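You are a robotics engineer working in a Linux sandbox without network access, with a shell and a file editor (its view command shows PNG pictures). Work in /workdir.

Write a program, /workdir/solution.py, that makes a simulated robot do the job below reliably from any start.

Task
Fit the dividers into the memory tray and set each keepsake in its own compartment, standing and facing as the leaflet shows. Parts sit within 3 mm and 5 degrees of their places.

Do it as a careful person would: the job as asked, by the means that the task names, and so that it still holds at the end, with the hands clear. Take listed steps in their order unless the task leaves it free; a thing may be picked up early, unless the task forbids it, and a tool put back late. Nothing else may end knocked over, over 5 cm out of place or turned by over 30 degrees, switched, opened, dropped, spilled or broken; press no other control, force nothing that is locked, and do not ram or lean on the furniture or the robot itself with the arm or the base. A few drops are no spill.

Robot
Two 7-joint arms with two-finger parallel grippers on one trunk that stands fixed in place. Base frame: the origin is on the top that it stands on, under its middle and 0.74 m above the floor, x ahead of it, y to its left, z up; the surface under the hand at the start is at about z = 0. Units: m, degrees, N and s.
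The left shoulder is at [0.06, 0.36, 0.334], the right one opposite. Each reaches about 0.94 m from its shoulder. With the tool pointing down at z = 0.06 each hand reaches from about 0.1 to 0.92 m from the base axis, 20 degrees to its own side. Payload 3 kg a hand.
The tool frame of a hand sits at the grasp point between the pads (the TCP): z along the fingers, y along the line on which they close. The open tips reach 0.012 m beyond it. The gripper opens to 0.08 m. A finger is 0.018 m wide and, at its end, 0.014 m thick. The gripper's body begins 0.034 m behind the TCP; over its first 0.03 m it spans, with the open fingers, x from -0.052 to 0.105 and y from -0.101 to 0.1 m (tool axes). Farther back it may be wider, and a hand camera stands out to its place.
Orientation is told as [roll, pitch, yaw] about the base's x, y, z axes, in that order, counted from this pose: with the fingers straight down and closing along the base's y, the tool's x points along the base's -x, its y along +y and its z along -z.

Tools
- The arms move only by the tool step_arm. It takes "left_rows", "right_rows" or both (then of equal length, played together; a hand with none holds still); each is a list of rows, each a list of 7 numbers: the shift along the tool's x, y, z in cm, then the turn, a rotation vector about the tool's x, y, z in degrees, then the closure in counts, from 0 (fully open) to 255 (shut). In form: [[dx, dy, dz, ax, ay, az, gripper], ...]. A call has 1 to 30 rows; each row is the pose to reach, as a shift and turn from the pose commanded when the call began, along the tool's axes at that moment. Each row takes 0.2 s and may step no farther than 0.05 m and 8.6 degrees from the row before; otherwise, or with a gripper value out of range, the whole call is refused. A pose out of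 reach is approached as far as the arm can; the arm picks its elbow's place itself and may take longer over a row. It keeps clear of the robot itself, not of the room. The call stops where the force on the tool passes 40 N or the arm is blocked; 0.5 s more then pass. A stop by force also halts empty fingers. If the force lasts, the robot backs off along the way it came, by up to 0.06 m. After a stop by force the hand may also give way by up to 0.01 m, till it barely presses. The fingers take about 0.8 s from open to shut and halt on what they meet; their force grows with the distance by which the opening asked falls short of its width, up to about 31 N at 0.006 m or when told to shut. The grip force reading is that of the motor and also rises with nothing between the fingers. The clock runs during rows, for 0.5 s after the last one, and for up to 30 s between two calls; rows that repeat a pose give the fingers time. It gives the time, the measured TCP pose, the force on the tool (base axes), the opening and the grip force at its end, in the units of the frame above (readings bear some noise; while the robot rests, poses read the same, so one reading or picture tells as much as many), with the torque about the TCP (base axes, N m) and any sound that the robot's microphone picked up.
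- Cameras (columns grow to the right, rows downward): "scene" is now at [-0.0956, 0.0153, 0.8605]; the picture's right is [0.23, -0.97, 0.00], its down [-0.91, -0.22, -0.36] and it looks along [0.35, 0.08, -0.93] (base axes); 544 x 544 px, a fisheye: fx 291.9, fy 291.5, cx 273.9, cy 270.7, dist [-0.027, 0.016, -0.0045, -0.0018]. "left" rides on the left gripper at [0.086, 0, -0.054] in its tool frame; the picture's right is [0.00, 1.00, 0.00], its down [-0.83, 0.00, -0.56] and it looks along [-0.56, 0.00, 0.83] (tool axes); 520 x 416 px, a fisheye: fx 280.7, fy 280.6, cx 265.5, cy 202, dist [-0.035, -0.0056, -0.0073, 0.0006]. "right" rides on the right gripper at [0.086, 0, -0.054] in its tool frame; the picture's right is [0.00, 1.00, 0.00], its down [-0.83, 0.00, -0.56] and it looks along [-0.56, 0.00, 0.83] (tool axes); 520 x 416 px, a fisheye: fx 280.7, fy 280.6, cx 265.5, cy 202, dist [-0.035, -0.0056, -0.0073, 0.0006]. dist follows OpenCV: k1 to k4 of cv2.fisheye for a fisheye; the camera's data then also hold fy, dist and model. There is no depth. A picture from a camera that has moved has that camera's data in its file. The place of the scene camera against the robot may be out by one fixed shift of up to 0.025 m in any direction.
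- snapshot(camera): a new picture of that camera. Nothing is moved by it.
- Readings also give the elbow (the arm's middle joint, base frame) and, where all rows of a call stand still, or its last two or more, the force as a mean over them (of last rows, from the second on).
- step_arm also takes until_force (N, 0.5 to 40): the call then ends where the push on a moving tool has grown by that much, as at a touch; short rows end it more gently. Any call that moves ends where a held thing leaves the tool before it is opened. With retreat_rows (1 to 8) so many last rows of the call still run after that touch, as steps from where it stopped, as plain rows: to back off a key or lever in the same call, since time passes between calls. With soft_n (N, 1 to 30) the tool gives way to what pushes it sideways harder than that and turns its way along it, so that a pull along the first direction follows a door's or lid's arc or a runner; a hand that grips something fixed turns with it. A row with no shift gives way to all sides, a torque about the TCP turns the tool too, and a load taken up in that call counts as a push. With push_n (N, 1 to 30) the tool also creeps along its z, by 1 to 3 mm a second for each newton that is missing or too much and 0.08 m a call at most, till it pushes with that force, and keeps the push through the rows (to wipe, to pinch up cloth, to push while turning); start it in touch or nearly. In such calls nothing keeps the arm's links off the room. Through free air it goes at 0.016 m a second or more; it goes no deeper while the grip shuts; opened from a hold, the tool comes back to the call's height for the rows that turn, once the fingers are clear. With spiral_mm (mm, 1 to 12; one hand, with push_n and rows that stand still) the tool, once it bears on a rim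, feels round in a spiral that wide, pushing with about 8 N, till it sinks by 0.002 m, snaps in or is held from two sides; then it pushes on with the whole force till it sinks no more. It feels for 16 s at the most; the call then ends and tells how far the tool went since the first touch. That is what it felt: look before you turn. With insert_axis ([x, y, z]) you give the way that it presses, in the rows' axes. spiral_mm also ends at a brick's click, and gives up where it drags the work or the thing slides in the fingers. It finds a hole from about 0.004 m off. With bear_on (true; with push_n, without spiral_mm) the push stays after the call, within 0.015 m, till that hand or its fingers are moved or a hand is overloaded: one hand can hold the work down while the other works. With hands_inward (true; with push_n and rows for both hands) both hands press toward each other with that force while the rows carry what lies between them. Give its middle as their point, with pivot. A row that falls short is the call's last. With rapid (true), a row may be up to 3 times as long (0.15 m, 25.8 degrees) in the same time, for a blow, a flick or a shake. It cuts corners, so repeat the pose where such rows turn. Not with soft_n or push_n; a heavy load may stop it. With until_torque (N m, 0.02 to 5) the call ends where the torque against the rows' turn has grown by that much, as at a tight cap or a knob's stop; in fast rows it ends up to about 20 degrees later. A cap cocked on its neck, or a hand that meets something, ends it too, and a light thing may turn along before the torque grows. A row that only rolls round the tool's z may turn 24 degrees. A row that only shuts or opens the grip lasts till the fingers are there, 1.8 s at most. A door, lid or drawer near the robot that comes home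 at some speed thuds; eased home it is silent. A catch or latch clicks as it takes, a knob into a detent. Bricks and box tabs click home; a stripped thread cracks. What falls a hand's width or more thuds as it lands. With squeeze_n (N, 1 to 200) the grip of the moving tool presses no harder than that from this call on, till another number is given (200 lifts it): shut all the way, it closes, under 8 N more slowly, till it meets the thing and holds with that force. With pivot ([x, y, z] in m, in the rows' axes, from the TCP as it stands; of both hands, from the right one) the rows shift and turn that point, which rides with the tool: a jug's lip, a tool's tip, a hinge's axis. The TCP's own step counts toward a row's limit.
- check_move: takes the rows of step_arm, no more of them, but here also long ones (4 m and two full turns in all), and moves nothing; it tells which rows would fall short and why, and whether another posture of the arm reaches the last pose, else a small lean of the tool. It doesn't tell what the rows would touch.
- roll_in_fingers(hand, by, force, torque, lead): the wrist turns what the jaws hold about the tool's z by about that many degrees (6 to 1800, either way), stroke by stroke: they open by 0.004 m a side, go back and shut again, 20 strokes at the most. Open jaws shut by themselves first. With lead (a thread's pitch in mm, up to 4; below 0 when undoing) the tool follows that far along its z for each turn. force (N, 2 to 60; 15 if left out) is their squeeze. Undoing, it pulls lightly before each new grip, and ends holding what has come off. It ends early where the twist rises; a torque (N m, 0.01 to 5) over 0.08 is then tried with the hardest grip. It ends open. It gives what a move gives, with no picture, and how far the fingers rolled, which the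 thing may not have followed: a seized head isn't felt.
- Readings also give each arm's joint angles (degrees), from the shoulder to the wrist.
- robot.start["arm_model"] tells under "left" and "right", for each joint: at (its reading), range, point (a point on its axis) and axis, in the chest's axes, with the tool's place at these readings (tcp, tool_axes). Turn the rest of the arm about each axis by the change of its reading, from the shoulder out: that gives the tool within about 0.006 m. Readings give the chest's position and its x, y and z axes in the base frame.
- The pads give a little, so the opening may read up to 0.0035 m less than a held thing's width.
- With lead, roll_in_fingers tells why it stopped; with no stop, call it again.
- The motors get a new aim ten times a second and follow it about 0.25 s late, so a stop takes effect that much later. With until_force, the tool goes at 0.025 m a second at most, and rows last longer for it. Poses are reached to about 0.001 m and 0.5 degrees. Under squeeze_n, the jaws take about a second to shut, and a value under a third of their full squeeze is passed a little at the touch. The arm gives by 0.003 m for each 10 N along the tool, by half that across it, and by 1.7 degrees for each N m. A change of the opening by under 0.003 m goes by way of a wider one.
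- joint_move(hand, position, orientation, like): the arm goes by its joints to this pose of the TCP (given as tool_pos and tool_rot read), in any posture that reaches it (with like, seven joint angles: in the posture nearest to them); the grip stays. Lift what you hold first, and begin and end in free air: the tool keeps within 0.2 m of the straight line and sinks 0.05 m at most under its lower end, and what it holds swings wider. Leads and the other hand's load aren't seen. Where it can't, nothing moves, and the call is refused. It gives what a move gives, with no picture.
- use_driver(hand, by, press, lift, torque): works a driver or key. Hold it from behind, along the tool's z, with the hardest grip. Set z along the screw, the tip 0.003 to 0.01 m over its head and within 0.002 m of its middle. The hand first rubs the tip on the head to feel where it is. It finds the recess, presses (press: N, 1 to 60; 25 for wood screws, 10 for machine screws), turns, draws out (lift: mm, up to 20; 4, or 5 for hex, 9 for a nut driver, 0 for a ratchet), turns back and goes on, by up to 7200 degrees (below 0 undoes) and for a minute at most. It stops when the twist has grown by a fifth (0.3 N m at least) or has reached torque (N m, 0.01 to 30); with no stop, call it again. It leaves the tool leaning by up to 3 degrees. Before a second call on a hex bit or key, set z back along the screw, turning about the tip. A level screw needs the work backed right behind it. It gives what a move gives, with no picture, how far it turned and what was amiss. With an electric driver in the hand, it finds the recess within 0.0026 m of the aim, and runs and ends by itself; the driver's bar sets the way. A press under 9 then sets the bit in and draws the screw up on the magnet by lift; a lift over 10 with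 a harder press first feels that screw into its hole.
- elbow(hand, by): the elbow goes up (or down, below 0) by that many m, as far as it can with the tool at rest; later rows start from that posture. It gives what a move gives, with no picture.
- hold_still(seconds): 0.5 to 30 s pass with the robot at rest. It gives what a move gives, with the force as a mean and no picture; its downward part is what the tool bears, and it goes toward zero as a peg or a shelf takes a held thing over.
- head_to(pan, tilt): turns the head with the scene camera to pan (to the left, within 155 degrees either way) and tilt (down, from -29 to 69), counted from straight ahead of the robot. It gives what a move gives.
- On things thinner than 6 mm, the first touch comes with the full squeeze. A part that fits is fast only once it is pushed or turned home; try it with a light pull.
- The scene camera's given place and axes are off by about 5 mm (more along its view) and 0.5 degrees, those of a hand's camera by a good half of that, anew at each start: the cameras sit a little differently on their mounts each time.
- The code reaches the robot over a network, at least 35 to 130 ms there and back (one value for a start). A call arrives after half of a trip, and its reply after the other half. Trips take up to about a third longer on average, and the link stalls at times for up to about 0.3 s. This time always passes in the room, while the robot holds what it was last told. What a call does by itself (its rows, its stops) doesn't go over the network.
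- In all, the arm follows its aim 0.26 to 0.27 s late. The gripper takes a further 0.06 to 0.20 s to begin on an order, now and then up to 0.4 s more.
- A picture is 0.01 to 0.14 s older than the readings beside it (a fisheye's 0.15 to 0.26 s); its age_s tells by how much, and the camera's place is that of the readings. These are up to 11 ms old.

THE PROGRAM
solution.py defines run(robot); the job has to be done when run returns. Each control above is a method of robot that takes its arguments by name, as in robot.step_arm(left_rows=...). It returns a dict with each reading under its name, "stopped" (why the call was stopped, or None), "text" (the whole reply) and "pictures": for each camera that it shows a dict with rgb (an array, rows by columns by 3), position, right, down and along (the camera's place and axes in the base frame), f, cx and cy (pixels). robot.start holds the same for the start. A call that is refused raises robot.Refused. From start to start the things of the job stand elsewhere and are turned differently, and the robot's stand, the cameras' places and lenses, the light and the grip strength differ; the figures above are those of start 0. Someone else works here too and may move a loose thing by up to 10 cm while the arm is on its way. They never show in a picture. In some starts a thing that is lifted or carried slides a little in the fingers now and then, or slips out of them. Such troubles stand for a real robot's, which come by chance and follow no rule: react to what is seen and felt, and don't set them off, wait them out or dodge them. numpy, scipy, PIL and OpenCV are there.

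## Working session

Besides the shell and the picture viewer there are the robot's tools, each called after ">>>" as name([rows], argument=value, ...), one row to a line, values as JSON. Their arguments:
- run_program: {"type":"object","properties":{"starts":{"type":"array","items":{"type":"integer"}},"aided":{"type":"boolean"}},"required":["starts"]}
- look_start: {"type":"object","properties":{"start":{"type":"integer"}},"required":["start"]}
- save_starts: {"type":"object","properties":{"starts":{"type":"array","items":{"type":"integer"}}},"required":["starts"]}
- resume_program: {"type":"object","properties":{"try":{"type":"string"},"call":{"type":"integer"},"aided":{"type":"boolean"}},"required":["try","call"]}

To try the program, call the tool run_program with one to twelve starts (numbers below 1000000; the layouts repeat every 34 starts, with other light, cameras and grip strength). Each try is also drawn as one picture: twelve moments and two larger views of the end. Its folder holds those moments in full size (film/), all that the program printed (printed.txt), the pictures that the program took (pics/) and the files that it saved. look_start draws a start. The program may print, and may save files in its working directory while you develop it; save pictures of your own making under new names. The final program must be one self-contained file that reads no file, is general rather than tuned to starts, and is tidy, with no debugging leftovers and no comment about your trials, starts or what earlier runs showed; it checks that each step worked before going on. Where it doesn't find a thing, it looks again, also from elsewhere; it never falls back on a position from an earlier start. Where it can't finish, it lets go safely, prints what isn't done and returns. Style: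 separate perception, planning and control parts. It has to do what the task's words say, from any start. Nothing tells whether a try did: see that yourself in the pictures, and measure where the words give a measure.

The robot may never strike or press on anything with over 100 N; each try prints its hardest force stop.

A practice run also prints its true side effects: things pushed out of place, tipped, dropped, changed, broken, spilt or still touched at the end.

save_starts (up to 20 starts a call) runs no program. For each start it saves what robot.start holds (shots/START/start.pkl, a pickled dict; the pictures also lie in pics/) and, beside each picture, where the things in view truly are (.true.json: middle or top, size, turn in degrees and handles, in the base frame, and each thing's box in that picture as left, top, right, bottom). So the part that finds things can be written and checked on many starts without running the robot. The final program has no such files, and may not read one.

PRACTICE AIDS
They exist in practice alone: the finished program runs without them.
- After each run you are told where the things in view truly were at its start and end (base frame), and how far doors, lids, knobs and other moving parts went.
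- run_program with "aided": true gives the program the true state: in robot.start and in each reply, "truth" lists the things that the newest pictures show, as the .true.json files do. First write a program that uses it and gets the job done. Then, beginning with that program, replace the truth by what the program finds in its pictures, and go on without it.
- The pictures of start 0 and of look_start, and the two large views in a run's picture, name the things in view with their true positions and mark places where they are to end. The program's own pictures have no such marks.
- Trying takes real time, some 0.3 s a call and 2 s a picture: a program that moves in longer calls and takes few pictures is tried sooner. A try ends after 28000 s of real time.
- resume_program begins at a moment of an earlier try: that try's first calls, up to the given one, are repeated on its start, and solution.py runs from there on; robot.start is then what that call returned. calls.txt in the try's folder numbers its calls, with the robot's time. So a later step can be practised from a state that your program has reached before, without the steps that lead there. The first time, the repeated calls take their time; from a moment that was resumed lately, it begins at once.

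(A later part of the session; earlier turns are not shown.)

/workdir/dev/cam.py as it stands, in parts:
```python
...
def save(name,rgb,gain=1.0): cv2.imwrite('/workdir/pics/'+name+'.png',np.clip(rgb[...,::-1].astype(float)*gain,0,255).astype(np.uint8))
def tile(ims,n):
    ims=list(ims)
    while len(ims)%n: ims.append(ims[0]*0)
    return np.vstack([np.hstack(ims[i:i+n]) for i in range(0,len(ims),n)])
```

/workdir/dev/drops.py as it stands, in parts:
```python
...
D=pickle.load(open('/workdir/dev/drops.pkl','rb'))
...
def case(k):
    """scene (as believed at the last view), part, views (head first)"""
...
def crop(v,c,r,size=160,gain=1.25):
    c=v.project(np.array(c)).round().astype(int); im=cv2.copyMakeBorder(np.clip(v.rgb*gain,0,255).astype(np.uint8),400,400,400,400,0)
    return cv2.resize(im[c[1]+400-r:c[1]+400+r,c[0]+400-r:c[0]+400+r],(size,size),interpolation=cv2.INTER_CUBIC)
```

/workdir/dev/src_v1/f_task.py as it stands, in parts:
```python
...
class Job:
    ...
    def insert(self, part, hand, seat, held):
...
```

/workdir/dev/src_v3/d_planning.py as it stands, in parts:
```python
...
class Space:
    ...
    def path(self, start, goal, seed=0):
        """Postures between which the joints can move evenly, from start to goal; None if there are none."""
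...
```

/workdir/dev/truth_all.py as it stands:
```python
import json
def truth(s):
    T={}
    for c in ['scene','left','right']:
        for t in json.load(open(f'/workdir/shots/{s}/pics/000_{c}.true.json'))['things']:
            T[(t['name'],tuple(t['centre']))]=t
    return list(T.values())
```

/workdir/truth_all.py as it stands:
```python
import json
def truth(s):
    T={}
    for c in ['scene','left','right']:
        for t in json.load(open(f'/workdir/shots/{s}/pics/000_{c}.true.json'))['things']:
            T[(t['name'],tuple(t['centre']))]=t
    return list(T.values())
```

```bash
cd /workdir && cat dev/drops.py dev/t_loc.py dev/x16.py dev/wrap.py
```

```text
from load import *
D=pickle.load(open('/workdir/dev/drops.pkl','rb'))
BAD=(49,59,61,62)
def case(k):
    """scene (as believed at the last view), part, views (head first)"""
    d=D[k]; sc=Scene(); b=d['views'][-1]['belief']; sc.table=Table(*b['table'])
    for t,p in zip((sc.tray,sc.holder,sc.leaflet,*sc.parts),b['poses']): t.pose=p
    for p,f in zip(sc.parts,b['fitted']): p.fitted=f
    vs=[]
    for v in d['views']:
        name,st=v['name'],v['st']
        hand=(toolof(st,name),st[name+'_grip_width']) if name in HANDS else ()
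        vs.append(View(v['pic'],Camera(*v['belief']['camera']),sc.table,balls_of(st,name),*hand))
    return sc,sc.parts[d['part']],vs
def crop(v,c,r,size=160,gain=1.25):
    c=v.project(np.array(c)).round().astype(int); im=cv2.copyMakeBorder(np.clip(v.rgb*gain,0,255).astype(np.uint8),400,400,400,400,0)
    return cv2.resize(im[c[1]+400-r:c[1]+400+r,c[0]+400-r:c[0]+400+r],(size,size),interpolation=cv2.INTER_CUBIC)
from drops import *
import builtins
ks=[int(a) for a in sys.argv[2:]] or [k for k in range(len(D)) if k not in BAD][int(sys.argv[1])::2]
out={}
for k in ks:
    sc,p,vs=case(k); t=D[k]['truth']; c=np.array(t['centre']); others=sc.solids(p); t0=time.time()
    lines=[]; print=lambda *a: lines.append(' '.join(map(str,a)))
    import load; load.print=print
    g=vs[1].ground(np.array([vs[1].middle]),0.015)[0]
    sus=Patch(vs[1],g,0.0,0.0025,0.25,others).suspects(p.solid)
    lim=0.03+p.solid.radius
    hit=[i for i,s in enumerate(sus) if np.linalg.norm((s-c)[:2])<lim]
    spot=sus[hit[0]] if hit else c*[1,1,0]+[0,0,0.015]
    t1=time.time(); S=locate(vs[1:4],p.solid,spot,others); out[k]=(spot,[(s.pose,s.evidence,s.clarity,s.visible,s.edge_share) for s in S])
    b=max(S,key=lambda s:s.evidence*s.edge_share); e=(apply(b.pose,p.solid.centre)-c)*1000
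    builtins.print(k,p.name[:9],'sus',hit[:1],len(sus),'tilt',t['tilt'],round(tilt_of(b.pose)),e.round(1),f'c{b.clarity:.1f} v{b.visible:.2f} e{b.edge_share:.2f} t{t1-t0:.1f}+{time.time()-t1:.1f}',flush=True)
pickle.dump(out,open(f'/tmp/loc{sys.argv[1]}.pkl','wb'))

NAMES={'beach photo':'beach photo block','star':'yellow star','lighthouse':'toy lighthouse','boat':'toy boat','compass':'brass compass','heart':'heart keepsake','beach hut':'toy beach hut','sand bottle':'sand bottle','sunset photo':'sunset photo block','pail':'toy pail','long divider':'long divider','short divider':'short divider'}
def _run(robot):
    job = Job(robot); sc, arms, pilot = job.scene, job.arms, job.pilot
    rng = np.random.default_rng(int(abs(robot.start["left_tool_pos"][0]) * 1e4) + int(abs(robot.start["right_tool_pos"][1]) * 1e4))
    job.lookout.take_stock()
    dividers = sc.parts[:5]; n = rng.integers(0, 5)
    for d in dividers[:n]:
        job.fit(d, 0.9); d.pose = sc.target(d)
    for part in [dividers[n], *sc.parts[5:]]:
        try:
            if part.pose is None: continue
            if part.is_divider: job.lookout.sight_ends(part)
            move = job.planner.direct(part, part.pose)
            if move is None or move.cost > 12: continue
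            f = Fitter(pilot, replace(move, final=False)); frame = f._grip(); hand = move.hand
            mode = rng.choice(["lift", "way", "way"] if part.is_divider else ["lift", "way", "way", "tilt", "tilt"])
            opening = move.grip.width * MM + 0.014
            if mode == "lift":
                arms.move(hand, raised(arms.aim[hand], rng.uniform(0.025, 0.075)), 0.01); start = arms.tool(hand)
                arms.release(hand, opening)
                arms.glide(hand, move.pick.hover)
            else:
                f._leave(frame, move.pick); start = arms.tool(hand)
                shift = (move.place.hover - move.pick.hover)[:3, 3] * rng.uniform(0.2, 1.15) + (0, 0, rng.uniform(0.015, 0.05))
                goal = pose(shift) @ arms.aim[hand] @ pose(rotation=turn("z", rng.uniform(-15, 15)))
                if mode == "tilt": goal = raised(goal, 0.03) @ pose(rotation=turn("y", rng.choice([-40, 45, 55])))
                arms.loads.pop(hand)
                rows = arms._rows(hand, arms.line(hand, goal, 0.035) + [goal] * 3); R = rows[hand + "_rows"]
                arms.preset(hand, opening)
                for r in R[max(1, len(R) - 5):]: r[6] = arms.closure[hand]
                arms._moved(hand, arms.call("step_arm", **rows), goal); arms.aim[hand] = arms.tool(hand)
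            arms.wait(1.5); end = arms.tool(hand)
            pilot.look(hand); T = list(arms.readings.get("truth", []))
            pilot.overview(); T += arms.readings["truth"]
            known = [p.pose[:3, 3] for p in sc.parts if p.pose is not None and p.name == part.name]
            T = [t for t in T if t["name"] == NAMES[part.name] and all(np.linalg.norm((t["centre"] - k)[:2]) > 0.008 for k in known)]
            if not T: print("DROP", part.name, mode, "unseen"); continue
            t = T[-1]; c = np.array(t["centre"]) + rng.normal(0, 0.01, 3) * [1, 1, 0]; idx = []
            base = rng.uniform(0, 360); dist = 0.26 if part.is_divider else 0.2
            for yaws, leans in ((ALL_ROUND, (25,)), *((base + k * 120 + np.array([-30, 0, 30]), (0, 10)) for k in range(3))):
                if pilot.view_of(c, dist, yaws, HANDS, leans): idx.append(len(robot.log) - 1)
            robot.log[-1][2].setdefault("drops", []).append(dict(part=sc.parts.index(part), mode=str(mode), truth=t, views=idx, start=start, end=end))
            print("DROP", part.name, mode, t["centre"], t.get("tilt"), idx)
        except Setback as s:
            print(part.name, s); job.recover(s)
    job.finish(); print("end")


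import pickle as _pk, time as _tm, traceback as _tb
np.set_printoptions(suppress=True, linewidth=200, precision=4)
_run = run
class _Rec:
    def __init__(s, r):
        s._r = r; s.start = r.start; s.Refused = r.Refused; s.log = [("start", {}, dict(r.start))]; s.t = {}
    def __getattr__(s, n):
        def f(**k):
            t = _tm.time()
            try:
                r = getattr(s._r, n)(**k)
            except s.Refused as e:
                s.log.append((n, k, "refused: " + str(e))); raise
            s.t[n] = s.t.get(n, 0) + _tm.time() - t
            s.log.append((n, k, dict(r))); return r
        return f
def run(robot):
    import builtins
    rec = _Rec(robot); t = _tm.time(); lines = []
    globals()["print"] = lambda *a: lines.append(f"[{len(rec.log) - 1}] " + " ".join(map(str, a)))
    look = Pilot.look
    def noted(job, name):
        view = look(job, name); sc = job.scene; c = view.camera
        rec.log[-1][2]["belief"] = dict(name=name, table=(sc.table.low, sc.table.high), camera=(c.mount_error.copy(), c.shift.copy(), c.tint.copy()),
            poses=[t.pose for t in (sc.tray, sc.holder, sc.leaflet, *sc.parts)], fitted=[p.fitted for p in sc.parts])
        return view
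    Pilot.look = noted
    try:
        _run(rec)
    except Exception:
        lines.append(_tb.format_exc()); builtins.print(lines[-1][-600:])
    _pk.dump(rec.log, open("rec.pkl", "wb")); open("notes.txt", "w").write("\n".join(lines) + "\n")
    builtins.print(lines[-1][-200:], "| real", round(_tm.time() - t), {k: round(v) for k, v in rec.t.items()})
```

```bash
cd /workdir && cat dev/load.py; ls runs | tail -30
```

```text
import pickle,sys,time,glob,os,json
sys.path.insert(0,'/workdir/dev')
for f in sorted(glob.glob('/workdir/src/*.py')): exec(compile(open(f).read(),f,'exec'))
from cam import save,tile
from truth_all import truth
np.set_printoptions(suppress=True,linewidth=160,precision=4)
SH={'memory tray':TRAY,'long divider':LONG_DIVIDER,'short divider':SHORT_DIVIDER,'beach photo block':BEACH_PHOTO,'yellow star':STAR,'toy lighthouse':LIGHTHOUSE,'toy boat':BOAT,'brass compass':COMPASS,'toy beach hut':HUT,'sand bottle':BOTTLE,'sunset photo block':SUNSET_PHOTO,'toy pail':PAIL,'heart keepsake':HEART,'tray leaflet':LEAFLET,'divider holder':HOLDER}
SYM={'yellow star':72,'toy lighthouse':1,'toy boat':180,'brass compass':90,'toy beach hut':180,'sand bottle':1,'toy pail':1,'long divider':180,'short divider':180,'divider holder':180}
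def tpose(t): return flat_pose(*t['centre'][:2],t['yaw'],t['foot_top_z'][0])
def toolof(st,h): return pose(st[h+'_tool_pos'],Rotation.from_euler('xyz',st[h+'_tool_rot'],degrees=True).as_matrix()@np.diag([-1.,1,-1]))
NOB=np.zeros((0,4))
def overlay(v,items,crop=None,zoom=3,gain=1.3,scene=()):
    im=np.clip(v.rgb*gain,0,255).astype(np.uint8)
    o=np.zeros(2)
    if crop is not None:
        c,r=crop; c=v.project(np.array(c)).round().astype(int); o=c-r
        im=cv2.copyMakeBorder(im,400,400,400,400,0)[max(0,o[1]+400):o[1]+400+2*r,max(0,o[0]+400):o[0]+400+2*r]
        if im.shape[:2]!=(2*r,2*r): im=np.zeros((2*r,2*r,3),np.uint8)
    im=cv2.resize(im,None,fx=zoom,fy=zoom,interpolation=cv2.INTER_CUBIC)
    for k,(s,f) in enumerate(items):
        ol=Outline(v,s,f,list(scene)); P=ol.points[ol.match(f,2)[1]]
        for p in v.project(apply(f,P)): cv2.circle(im,tuple((((p-o+.5)*zoom-.5)*16).astype(int)),11,[(0,255,0),(255,0,255)][k%2],-1,cv2.LINE_AA,4)
    return im
def balls_of(st,own=None): return body_balls({h:st[h+'_joint angles'] for h in HANDS},own)
def draw(v,items,zoom=2,gain=1.2):
    im=cv2.resize(np.clip(v.rgb*gain,0,255).astype(np.uint8),None,fx=zoom,fy=zoom,interpolation=cv2.INTER_CUBIC)
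    for s,f in items:
        for p in v.project(apply(f,s.edge_points)): cv2.circle(im,tuple((((p+.5)*zoom-.5)*16).astype(int)),7,(0,255,0),-1,cv2.LINE_AA,4)
    return im
NAMES={'beach photo':'beach photo block','star':'yellow star','lighthouse':'toy lighthouse','boat':'toy boat','compass':'brass compass','heart':'heart keepsake','beach hut':'toy beach hut','sand bottle':'sand bottle','sunset photo':'sunset photo block','pail':'toy pail','long divider':'long divider','short divider':'short divider','tray':'memory tray','leaflet':'tray leaflet'}
def rec(run):
    f=glob.glob(f'/workdir/runs/{int(run):03d}_*/rec.pkl')[0]; return pickle.load(open(f,'rb'))
def snaps(L): return [i for i,(n,k,r) in enumerate(L) if n=='snapshot']
def at(L,i):
    """scene and view as they were at snapshot i"""
    n,k,r=L[i]; name=k['camera']; sc=Scene(); cam=Camera()
    b=r.get('belief')
    if b:
        sc.table=Table(*b['table']); cam=Camera(*b['camera'])
        for t,p in zip((sc.tray,sc.holder,sc.leaflet,*sc.parts),b['poses']): t.pose=p
        for p,f in zip(sc.parts,b['fitted']): p.fitted=f
    st={}
    for _,_,q in L[:i+1]:
        if isinstance(q,dict): st.update(q)
    hand=(toolof(st,name),st[name+'_grip_width']) if name in HANDS else ()
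    return sc,View(r['pictures'][name],cam,sc.table,balls_of(st,name),*hand)
def pics(L,idx,n=3,name='m',gain=1.2):
    ims=[]
    for i in idx:
        im=np.clip(list(L[i][2]['pictures'].values())[0]['rgb']*gain,0,255).astype(np.uint8)
        im=cv2.resize(im,(520,416)).copy(); cv2.putText(im,str(i),(5,15),0,0.5,(255,255,0)); ims.append(im)
    save(name,tile(ims,n))
def recs(pat):
    return [(os.path.basename(os.path.dirname(f)),pickle.load(open(f,'rb'))) for f in sorted(glob.glob(f'/workdir/runs/{pat}*/rec.pkl'))]
def truth_at(L,i):
    return L[i][2].get('truth') or []
def true_error(part,t,tray):
    """error of a truth entry against the part's place: x,y,z mm in the place's frame, yaw"""
    P=flat_pose(*tray['centre'][:2],tray['yaw'])@part.place
    T=flat_pose(*t['centre'][:2],t['yaw'],t['foot_top_z'][0])@pose((0,-0.0019 if part.name=='star' else 0,0))
    e=inverse(P)@T
    return e[:3,3]*1000,(0 if part.period==ROUND else wrap(yaw_of(e),part.period)),t.get('tilt',0)
def judge(T):
    tray=[t for t in T if t['name']=='memory tray'][0]; out=[]
    for p in leaflet_steps():
        c=[true_error(p,t,tray) for t in T if t['name']==NAMES[p.name]]
        if not c: out.append(p.name[:7]+' ?'); continue
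        e,y,tl=min(c,key=lambda q:np.linalg.norm(q[0]))
        bad=np.hypot(*e[:2])>2.6 or abs(y)>4.4 or abs(e[2])>1.5 or tl>3
        out.append(('!!' if bad else '')+f"{p.name[:7]} {e[0]:.1f},{e[1]:.1f}"+(f",z{e[2]:.0f}" if abs(e[2])>.6 else '')+(f" {y:.0f}°" if abs(y)>.9 else '')+(f" t{tl}" if tl else ''))
    return ' | '.join(out)
021_start0
021_start5
022_start36
022_start38
022_start41
022_start62
023_start70
023_start72
023_start73
023_start75
023_start77
023_start78
023_start80
023_start81
023_start82
023_start84
023_start94
023_start96
024_start34
024_start35
024_start36
024_start37
024_start38
024_start39
024_start40
024_start41
024_start44
024_start45
024_start49
024_start62
```

```bash
cd /workdir && export OMP_NUM_THREADS=1 OPENBLAS_NUM_THREADS=1 && cd dev && (python t_loc.py 0 > /tmp/l0.txt 2>&1 & python t_loc.py 1 > /tmp/l1.txt 2>&1; wait) ; sort -n /tmp/l0.txt /tmp/l1.txt
```

```text
Still running in the background as job /tmp/bash_jobs.1000/b1544cb6030b (pid 7960).
```

```bash
sleep 100; sort -n /tmp/l0.txt /tmp/l1.txt
```

```text
0 short div sus [] 0 tilt 0 10 [ -6.9  11.7 -51.1] c0.3 v0.30 e0.16 t0.6+16.9
1 beach pho sus [0] 2 tilt 0 0 [-0.3  0.1  1.2] c3.3 v1.00 e0.77 t0.6+12.2
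2 star sus [0] 1 tilt 90 89 [0.  1.9 1.6] c4.0 v1.00 e0.93 t0.5+9.3
3 lighthous sus [0] 2 tilt 0 0 [-0.1 -0.5  1.5] c3.9 v1.00 e0.84 t0.6+12.3
4 boat sus [0] 1 tilt 0 2 [0.4 0.1 2. ] c3.8 v1.00 e0.85 t0.6+9.7
5 compass sus [3] 5 tilt 0 0 [ 0.3 -0.5  0.5] c1.1 v1.00 e0.88 t0.6+13.7
6 beach hut sus [0] 3 tilt 59 60 [-0.3  0.2  0.8] c3.6 v1.00 e0.94 t0.6+10.0
7 sand bott sus [0] 1 tilt 0 0 [ 0.3 -0.5  0.4] c4.0 v1.00 e0.77 t0.6+11.6
8 pail sus [0] 1 tilt 82 82 [0.5 0.4 0.9] c3.3 v0.99 e0.87 t0.6+12.0
9 long divi sus [] 0 tilt 0 0 [-0.4  0.1  0.2] c2.7 v0.87 e0.93 t0.5+18.8
10 star sus [0] 1 tilt 0 2 [ 2.8 -1.8  0.7] c3.9 v1.00 e0.95 t0.5+8.5
11 lighthous sus [0] 1 tilt 0 1 [-0.3 -0.3 -1.3] c3.5 v0.98 e0.74 t0.6+12.6
12 boat sus [1] 2 tilt 0 0 [-0.1 -0.1  0.8] c3.7 v0.96 e0.85 t0.5+9.4
13 compass sus [4] 6 tilt 0 1 [0.1 0.1 0.1] c1.3 v0.99 e0.86 t0.6+12.2
14 beach hut sus [0] 2 tilt 0 1 [ 0.  -0.5 -0.5] c4.5 v1.00 e0.97 t0.5+8.8
15 sand bott sus [0] 1 tilt 90 90 [-0.3 -0.1  0.5] c4.5 v1.00 e0.94 t0.5+10.5
16 pail sus [0] 1 tilt 0 3 [-0.1 -0.7 -0.3] c3.4 v1.00 e0.79 t0.6+10.5
17 long divi sus [] 0 tilt 0 1 [ 0.8 -0.3 -0.5] c3.1 v0.92 e0.88 t0.4+17.6
18 beach pho sus [0] 5 tilt 180 179 [-0.1 -0.  -0.3] c4.0 v1.00 e0.86 t0.7+10.0
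19 star sus [0] 1 tilt 0 2 [-0.  -0.3  0.8] c3.9 v1.00 e0.86 t0.6+10.2
20 lighthous sus [0] 2 tilt 93 94 [ 0.6 -0.4  0.5] c1.1 v1.00 e0.80 t0.5+13.5
21 boat sus [0] 2 tilt 117 116 [ 0.5 -0.   0.3] c3.6 v1.00 e0.82 t0.7+13.9
22 short div sus [0] 2 tilt 90 90 [-0.2 -0.1  1.5] c2.9 v1.00 e0.87 t0.7+16.9
23 beach pho sus [0] 5 tilt 180 178 [-0.3  0.7  1.9] c3.2 v0.99 e0.96 t0.6+14.5
24 star sus [0] 1 tilt 0 1 [-1.8 -1.4  1.4] c4.5 v1.00 e0.86 t0.7+11.3
25 lighthous sus [0] 1 tilt 93 95 [0.2 1.  1.1] c4.3 v1.00 e0.87 t0.6+12.5
26 boat sus [0] 2 tilt 90 90 [-0.4  1.   0.3] c4.5 v1.00 e0.76 t0.5+10.4
27 compass sus [1] 5 tilt 180 179 [-0.6  0.3  1.1] c3.4 v0.96 e0.86 t0.7+15.6
28 heart sus [0] 2 tilt 55 123 [-0.3  1.   0.2] c4.4 v1.00 e0.84 t0.6+12.7
29 beach hut sus [0] 2 tilt 0 2 [ 0.3 -0.   0.2] c4.5 v1.00 e0.91 t0.5+12.3
30 sand bott sus [2] 5 tilt 0 2 [0.3 0.1 1.3] c4.4 v1.00 e0.82 t0.7+15.9
31 pail sus [0] 1 tilt 82 82 [0.2 0.9 2.3] c3.8 v0.96 e0.91 t0.7+13.2
32 short div sus [] 0 tilt 0 0 [-0.7  0.4  0.1] c1.4 v0.99 e0.90 t0.7+18.1
33 beach pho sus [0] 4 tilt 90 90 [0.2 1.  0.2] c2.9 v1.00 e0.72 t0.6+18.9
34 star sus [0] 1 tilt 0 1 [-0.5 -0.4  0.4] c4.2 v1.00 e0.86 t0.5+9.8
35 lighthous sus [0] 1 tilt 0 0 [-0.7  0.4  0.7] c3.8 v1.00 e0.84 t0.5+12.3
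36 boat sus [0] 4 tilt 138 137 [-0.1  1.  -0.3] c3.4 v1.00 e0.83 t0.8+12.4
37 heart sus [0] 1 tilt 90 90 [ 2.  -2.9  2. ] c3.8 v0.99 e0.78 t0.8+12.8
38 beach hut sus [1] 3 tilt 90 91 [-0.  -0.4 -0.1] c3.3 v0.98 e0.87 t0.9+11.1
39 sand bott sus [2] 8 tilt 0 1 [-0.5  1.2  1.8] c4.2 v1.00 e0.56 t0.7+13.8
40 sunset ph sus [1] 4 tilt 0 0 [-0.1  0.1  0.7] c1.6 v0.99 e0.90 t0.6+12.8
41 pail sus [0] 1 tilt 0 4 [-0.7  0.2  0.8] c3.2 v0.99 e0.78 t0.7+13.7
42 short div sus [0] 1 tilt 64 74 [-1.1  0.7 -1.1] c2.3 v0.97 e0.79 t0.6+17.7
43 beach pho sus [0] 4 tilt 0 1 [-0.2  1.3 -0.3] c3.1 v1.00 e0.53 t0.5+10.9
44 star sus [0] 1 tilt 180 1 [1.8 1.2 1.4] c3.9 v1.00 e0.85 t0.5+9.2
45 lighthous sus [2] 3 tilt 93 102 [-1.2  1.5 16.7] c0.0 v1.00 e0.30 t0.7+14.8
46 boat sus [0] 1 tilt 90 90 [-0.   0.3  1.1] c4.4 v1.00 e0.79 t0.5+10.8
47 beach hut sus [0] 3 tilt 0 0 [-0.2 -0.  -0.6] c4.4 v1.00 e0.85 t0.7+13.5
48 sand bott sus [3] 6 tilt 90 99 [-6.6 -5.6 13.8] c0.5 v1.00 e0.38 t0.7+12.9
50 pail sus [0] 1 tilt 0 1 [-0.5  0.1 -0.4] c3.8 v1.00 e0.72 t0.6+13.9
51 long divi sus [0] 3 tilt 27 25 [ 0.  -0.2 -0.1] c2.4 v0.94 e0.87 t0.5+22.4
52 beach pho sus [0] 2 tilt 90 90 [ 0.3 -0.2  0. ] c4.0 v1.00 e0.74 t0.7+14.9
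53 star sus [0] 1 tilt 180 1 [ 2.2  4.  -0.1] c4.3 v1.00 e0.87 t0.7+12.1
54 lighthous sus [0] 2 tilt 0 0 [-0.4 -0.1  1.9] c4.0 v1.00 e0.81 t0.8+17.5
55 boat sus [1] 2 tilt 0 1 [-0.2  0.7  0.4] c1.9 v1.00 e0.92 t0.6+14.8
56 compass sus [] 2 tilt 0 1 [-0.1  0.4  1.7] c1.1 v1.00 e0.84 t1.0+17.7
57 heart sus [0] 1 tilt 0 179 [-0.5  0.5 -0.7] c4.2 v1.00 e0.90 t0.8+15.1
58 beach hut sus [0] 3 tilt 90 90 [-0.4 -0.3  0.5] c4.6 v1.00 e0.82 t0.9+15.1
60 sunset ph sus [0] 2 tilt 0 0 [0.1 0.5 0.6] c3.8 v1.00 e0.90 t0.7+16.3
63 beach pho sus [0] 1 tilt 0 1 [0.9 0.  0.9] c3.3 v1.00 e0.88 t0.7+14.6
64 star sus [0] 1 tilt 0 1 [-0.3  0.4  0.2] c3.8 v1.00 e0.93 t0.7+13.3
65 lighthous sus [] 0 tilt 139 176 [-8.9  7.6 -6.4] c1.5 v0.92 e0.69 t0.8+18.0
66 heart sus [0] 1 tilt 180 179 [ 1.1  0.8 -0.6] c3.7 v0.96 e0.86 t0.8+15.3
67 beach hut sus [0] 3 tilt 90 84 [ 0.5 -0.3  0.1] c3.8 v0.98 e0.80 t0.8+14.4
68 sand bott sus [3] 5 tilt 90 83 [-24.3 -39.7   1.8] c0.6 v0.86 e0.51 t0.8+19.6
69 pail sus [0] 1 tilt 82 82 [-0.4 -0.   0.7] c3.4 v1.00 e0.85 t0.7+12.4
70 short div sus [0] 1 tilt 95 93 [0.2 0.1 0.6] c2.9 v1.00 e0.92 t0.7+20.3
71 lighthous sus [0] 2 tilt 93 95 [0.1 0.3 0.5] c4.1 v0.95 e0.87 t0.6+11.8
72 boat sus [0] 2 tilt 0 1 [0.2 0.2 1.2] c3.8 v1.00 e0.83 t0.7+10.3
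73 compass sus [0] 6 tilt 0 1 [-0.1 -0.6  2.9] c4.0 v0.90 e0.70 t0.5+10.8
74 heart sus [0] 1 tilt 94 94 [-0.3  0.7  0.7] c3.6 v1.00 e0.81 t0.5+9.4
75 beach hut sus [0] 3 tilt 0 2 [-0.   0.3 -0.6] c4.7 v1.00 e0.95 t0.5+8.1
76 sand bott sus [2] 6 tilt 55 53 [-0.1 -0.2  1.5] c1.8 v1.00 e0.83 t0.6+11.8
77 sunset ph sus [0] 3 tilt 82 83 [0.7 0.7 0.3] c2.6 v1.00 e0.79 t0.6+13.3
78 pail sus [0] 1 tilt 180 180 [ 0.6  0.  -0.5] c4.1 v1.00 e0.85 t0.4+8.2
79 long divi sus [] 0 tilt 0 0 [-0.8  0.6  0.4] c2.8 v0.93 e0.92 t0.4+16.9
80 beach pho sus [0] 1 tilt 0 12 [ 0.6  2.5 -2. ] c2.9 v0.99 e0.39 t0.5+10.6
81 star sus [0] 1 tilt 180 2 [ 0.6  2.5 -0.5] c4.5 v1.00 e0.84 t0.5+9.4
82 lighthous sus [0] 2 tilt 93 95 [-0.9 -0.   0.3] c4.3 v1.00 e0.93 t0.6+12.1
83 compass sus [1] 3 tilt 93 164 [ 0.7 -2.7  0.9] c1.6 v0.99 e0.50 t0.5+12.5
84 heart sus [0] 1 tilt 0 0 [-0.6 -0.3 -0.2] c3.4 v1.00 e0.82 t0.6+9.2
85 beach hut sus [0] 1 tilt 144 143 [-0.   0.2  0.6] c4.6 v1.00 e0.79 t0.5+9.7
86 sand bott sus [0] 1 tilt 0 0 [-0.2 -0.   0.1] c4.2 v1.00 e0.68 t0.5+10.4
87 pail sus [0] 1 tilt 0 2 [ 0.   0.8 -0.1] c3.9 v1.00 e0.85 t0.5+10.2
88 short div sus [0] 2 tilt 0 83 [  2.2   1.8 -17.7] c0.5 v0.88 e0.40 t0.6+18.5
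89 beach pho sus [0] 2 tilt 36 36 [ 0.6 -0.   1.1] c2.4 v1.00 e0.92 t0.6+12.2
90 star sus [0] 1 tilt 0 3 [ 0.2  2.3 -0.5] c4.1 v1.00 e0.44 t0.7+10.8
91 lighthous sus [0] 2 tilt 93 95 [0.  0.3 0.3] c4.4 v1.00 e0.92 t0.6+13.4
92 boat sus [0] 1 tilt 0 1 [0.2 0.3 1.6] c4.2 v1.00 e0.90 t0.5+8.0
93 heart sus [0] 1 tilt 180 179 [0.  0.8 1.1] c3.3 v1.00 e0.89 t0.6+10.7
94 beach hut sus [0] 2 tilt 91 91 [ 0.1 -0.2  0.6] c3.9 v1.00 e0.90 t0.7+13.2
95 sand bott sus [0] 3 tilt 0 1 [-0.1  0.5  0.4] c4.0 v1.00 e0.78 t0.6+14.5
96 pail sus [0] 1 tilt 82 82 [ 0.5 -0.4  1.3] c4.1 v1.00 e0.86 t0.6+13.4
98 beach pho sus [1] 8 tilt 144 142 [-0.6 -0.2  1.4] c3.8 v1.00 e0.94 t0.6+16.2
100 lighthous sus [0] 1 tilt 0 4 [-6.4  4.1  8.9] c-0.1 v1.00 e0.11 t0.6+17.0
```

```bash
sleep 45; cd /workdir/dev && sort -n /tmp/l0.txt /tmp/l1.txt | tail -6; export OMP_NUM_THREADS=1 OPENBLAS_NUM_THREADS=1; cat > /tmp/v.py <<'E'
import sys; sys.path.insert(0,'/workdir/dev')
from drops import *
ims=[]
for k in [int(a) for a in sys.argv[1:]]:
    sc,p,vs=case(k); c=D[k]['truth']['centre']
    for v in (vs[1:5]+[vs[0]])[:4]:
        im=crop(v,c,150 if p.is_divider else 60,200).copy(); cv2.putText(im,f"{k} {p.name[:8]} {D[k]['truth']['tilt']} z{c[2]*1000:.0f}",(2,12),0,0.4,(255,255,0)); ims.append(im)
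save('m',tile(ims,8))
E
python /tmp/v.py 0 88 45 48 65 68 80 83 100 90
```

```text
100 lighthous sus [0] 1 tilt 0 4 [-6.4  4.1  8.9] c-0.1 v1.00 e0.11 t0.6+17.0
101 compass sus [] 5 tilt 180 158 [-23.4   0.8   2.5] c1.5 v0.98 e0.20 t0.7+15.1
102 heart sus [0] 2 tilt 0 179 [-0.4 -0.1 -0.2] c4.1 v1.00 e0.87 t0.6+11.1
103 beach hut sus [0] 3 tilt 0 1 [-0.7  0.   0.4] c3.9 v1.00 e0.87 t0.6+12.4
104 sunset ph sus [1] 3 tilt 90 90 [-0.6  0.4  0.6] c3.6 v1.00 e0.85 t0.7+13.5
105 pail sus [0] 1 tilt 0 4 [ 0.1 -0.2 -0.2] c4.2 v1.00 e0.71 t0.5+10.2
```

View /workdir/pics/m.png

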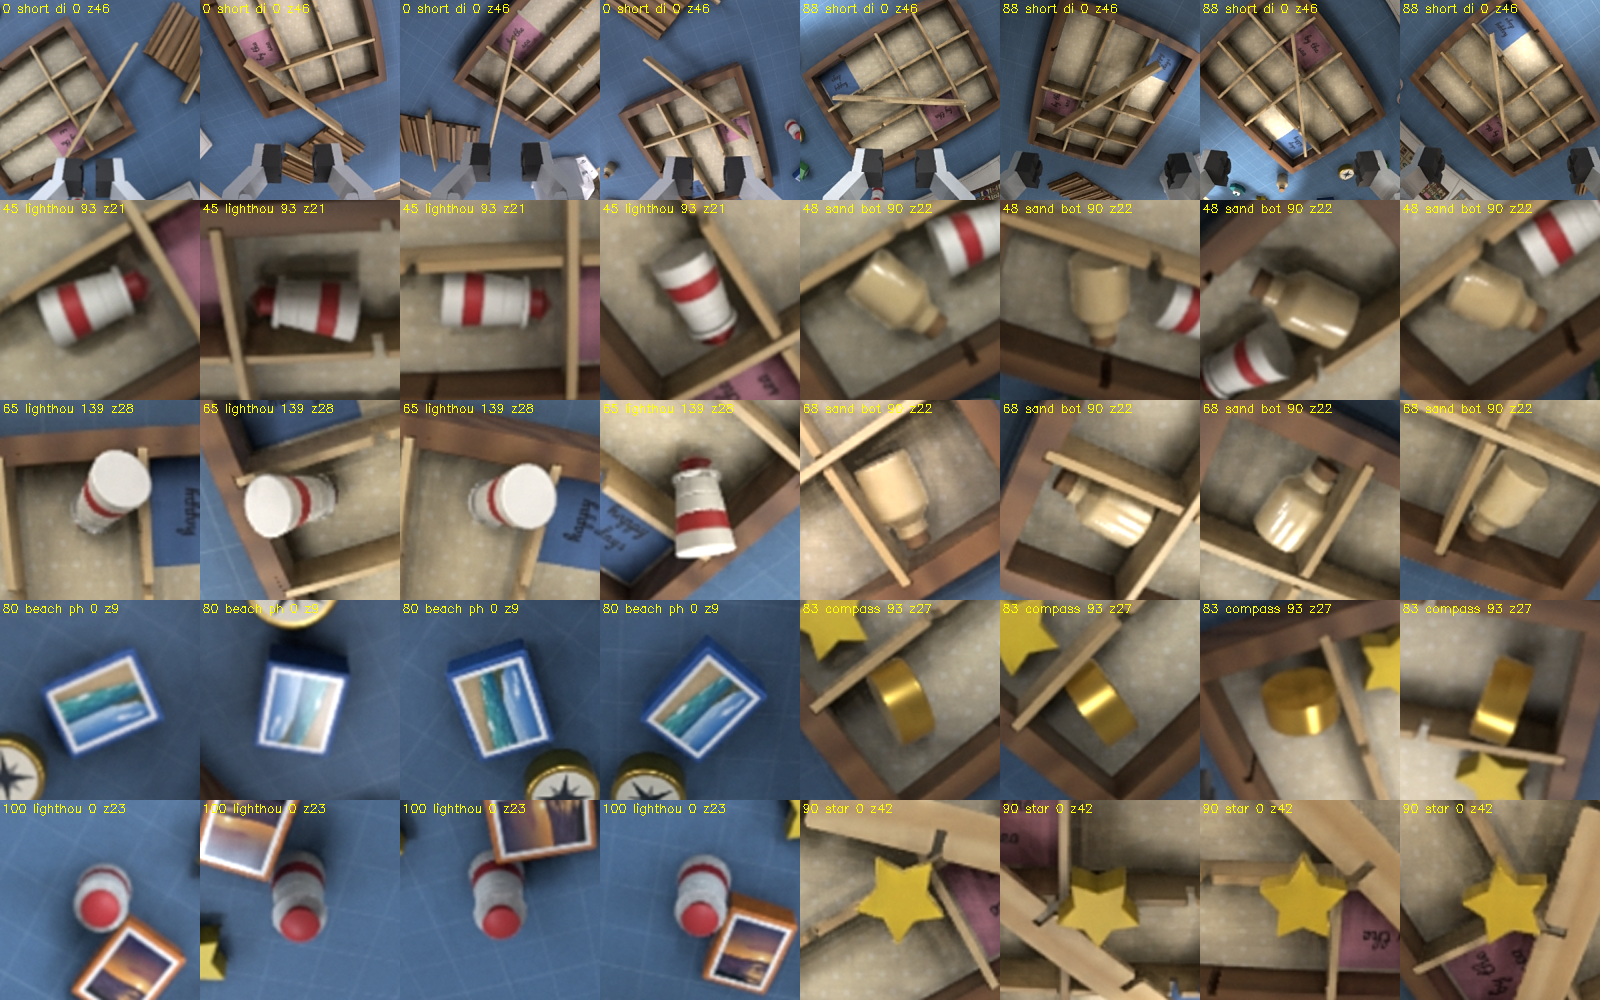

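```bash
cd /workdir/runs && grep -l "slipped\|left the tool\|leaves" */notes.txt */printed.txt 2>/dev/null | head -30; grep -H "slipped out" */notes.txt | cut -c1-120; ls -d 0*_start* | wc -l; for d in 0*_start*; do n=$(grep -c "gripped" $d/notes.txt 2>/dev/null); echo -n "$d:$n "; done
```

```text
020_start35/notes.txt
023_start72/notes.txt
023_start73/notes.txt
023_start77/notes.txt
023_start82/notes.txt
023_start84/notes.txt
020_start35/notes.txt:[427] compass: it slipped out of the fingers
023_start72/notes.txt:[350]    travel: it slipped out of the fingers
023_start72/notes.txt:[350] lighthouse: it slipped out of the fingers
023_start73/notes.txt:[191]    travel: it slipped out of the fingers
023_start73/notes.txt:[191] short divider: it slipped out of the fingers
023_start77/notes.txt:[188] short divider: it slipped out of the fingers
023_start82/notes.txt:[321] lighthouse: it slipped out of the fingers
023_start82/notes.txt:[432]    travel: it slipped out of the fingers
023_start82/notes.txt:[432] heart: it slipped out of the fingers
023_start84/notes.txt:[543] compass: it slipped out of the fingers
65
003_start0: 004_start0: 005_start0: 006_start0: 007_start0: 008_start0: 009_start18:5 010_start8:0 011_start8:0 012_start8:0 013_start18:15 013_start22:15 013_start31:17 013_start33:14 014_start0:0 015_start0:0 016_start0:15 016_start1:11 016_start5:12 017_start0:0 017_start5:0 018_start0:0 019_start22:4 020_start34:26 020_start35:18 020_start36:10 020_start37:17 020_start38:9 020_start39:29 020_start40:28 020_start44:21 020_start45:17 020_start49:17 020_start50:13 020_start62:3 021_start0:0 021_start5:0 022_start36:7 022_start38:8 022_start41:7 022_start62:7 023_start70:15 023_start72:17 023_start73:4 023_start75:15 023_start77:4 023_start78:16 023_start80:18 023_start81:16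 023_start82:17 023_start84:15 023_start94:15 023_start96:18 024_start34:12 024_start35:9 024_start36:9 024_start37:14 024_start38:12 024_start39:13 024_start40:11 024_start41:12 024_start44:13 024_start45:10 024_start49:13 024_start62:13 
```

```bash
cd /workdir/dev && export OMP_NUM_THREADS=1 OPENBLAS_NUM_THREADS=1; cat > /tmp/v.py <<'E'
import sys; sys.path.insert(0,'/workdir/dev')
from drops import *
ims=[]
for k in [int(a) for a in sys.argv[1:]]:
    sc,p,vs=case(k); c=D[k]['truth']['centre']
    for v in vs[1:3]:
        im=crop(v,c,170 if p.is_divider else 60,260).copy(); cv2.putText(im,f"{k} {p.name[:8]} {D[k]['mode']} {D[k]['truth']['tilt']} z{c[2]*1000:.0f}",(2,12),0,0.45,(255,255,0)); ims.append(im)
save('m',tile(ims,6))
E
python /tmp/v.py 9 17 22 32 42 51 70 79 97
```

```text
(no output)
```

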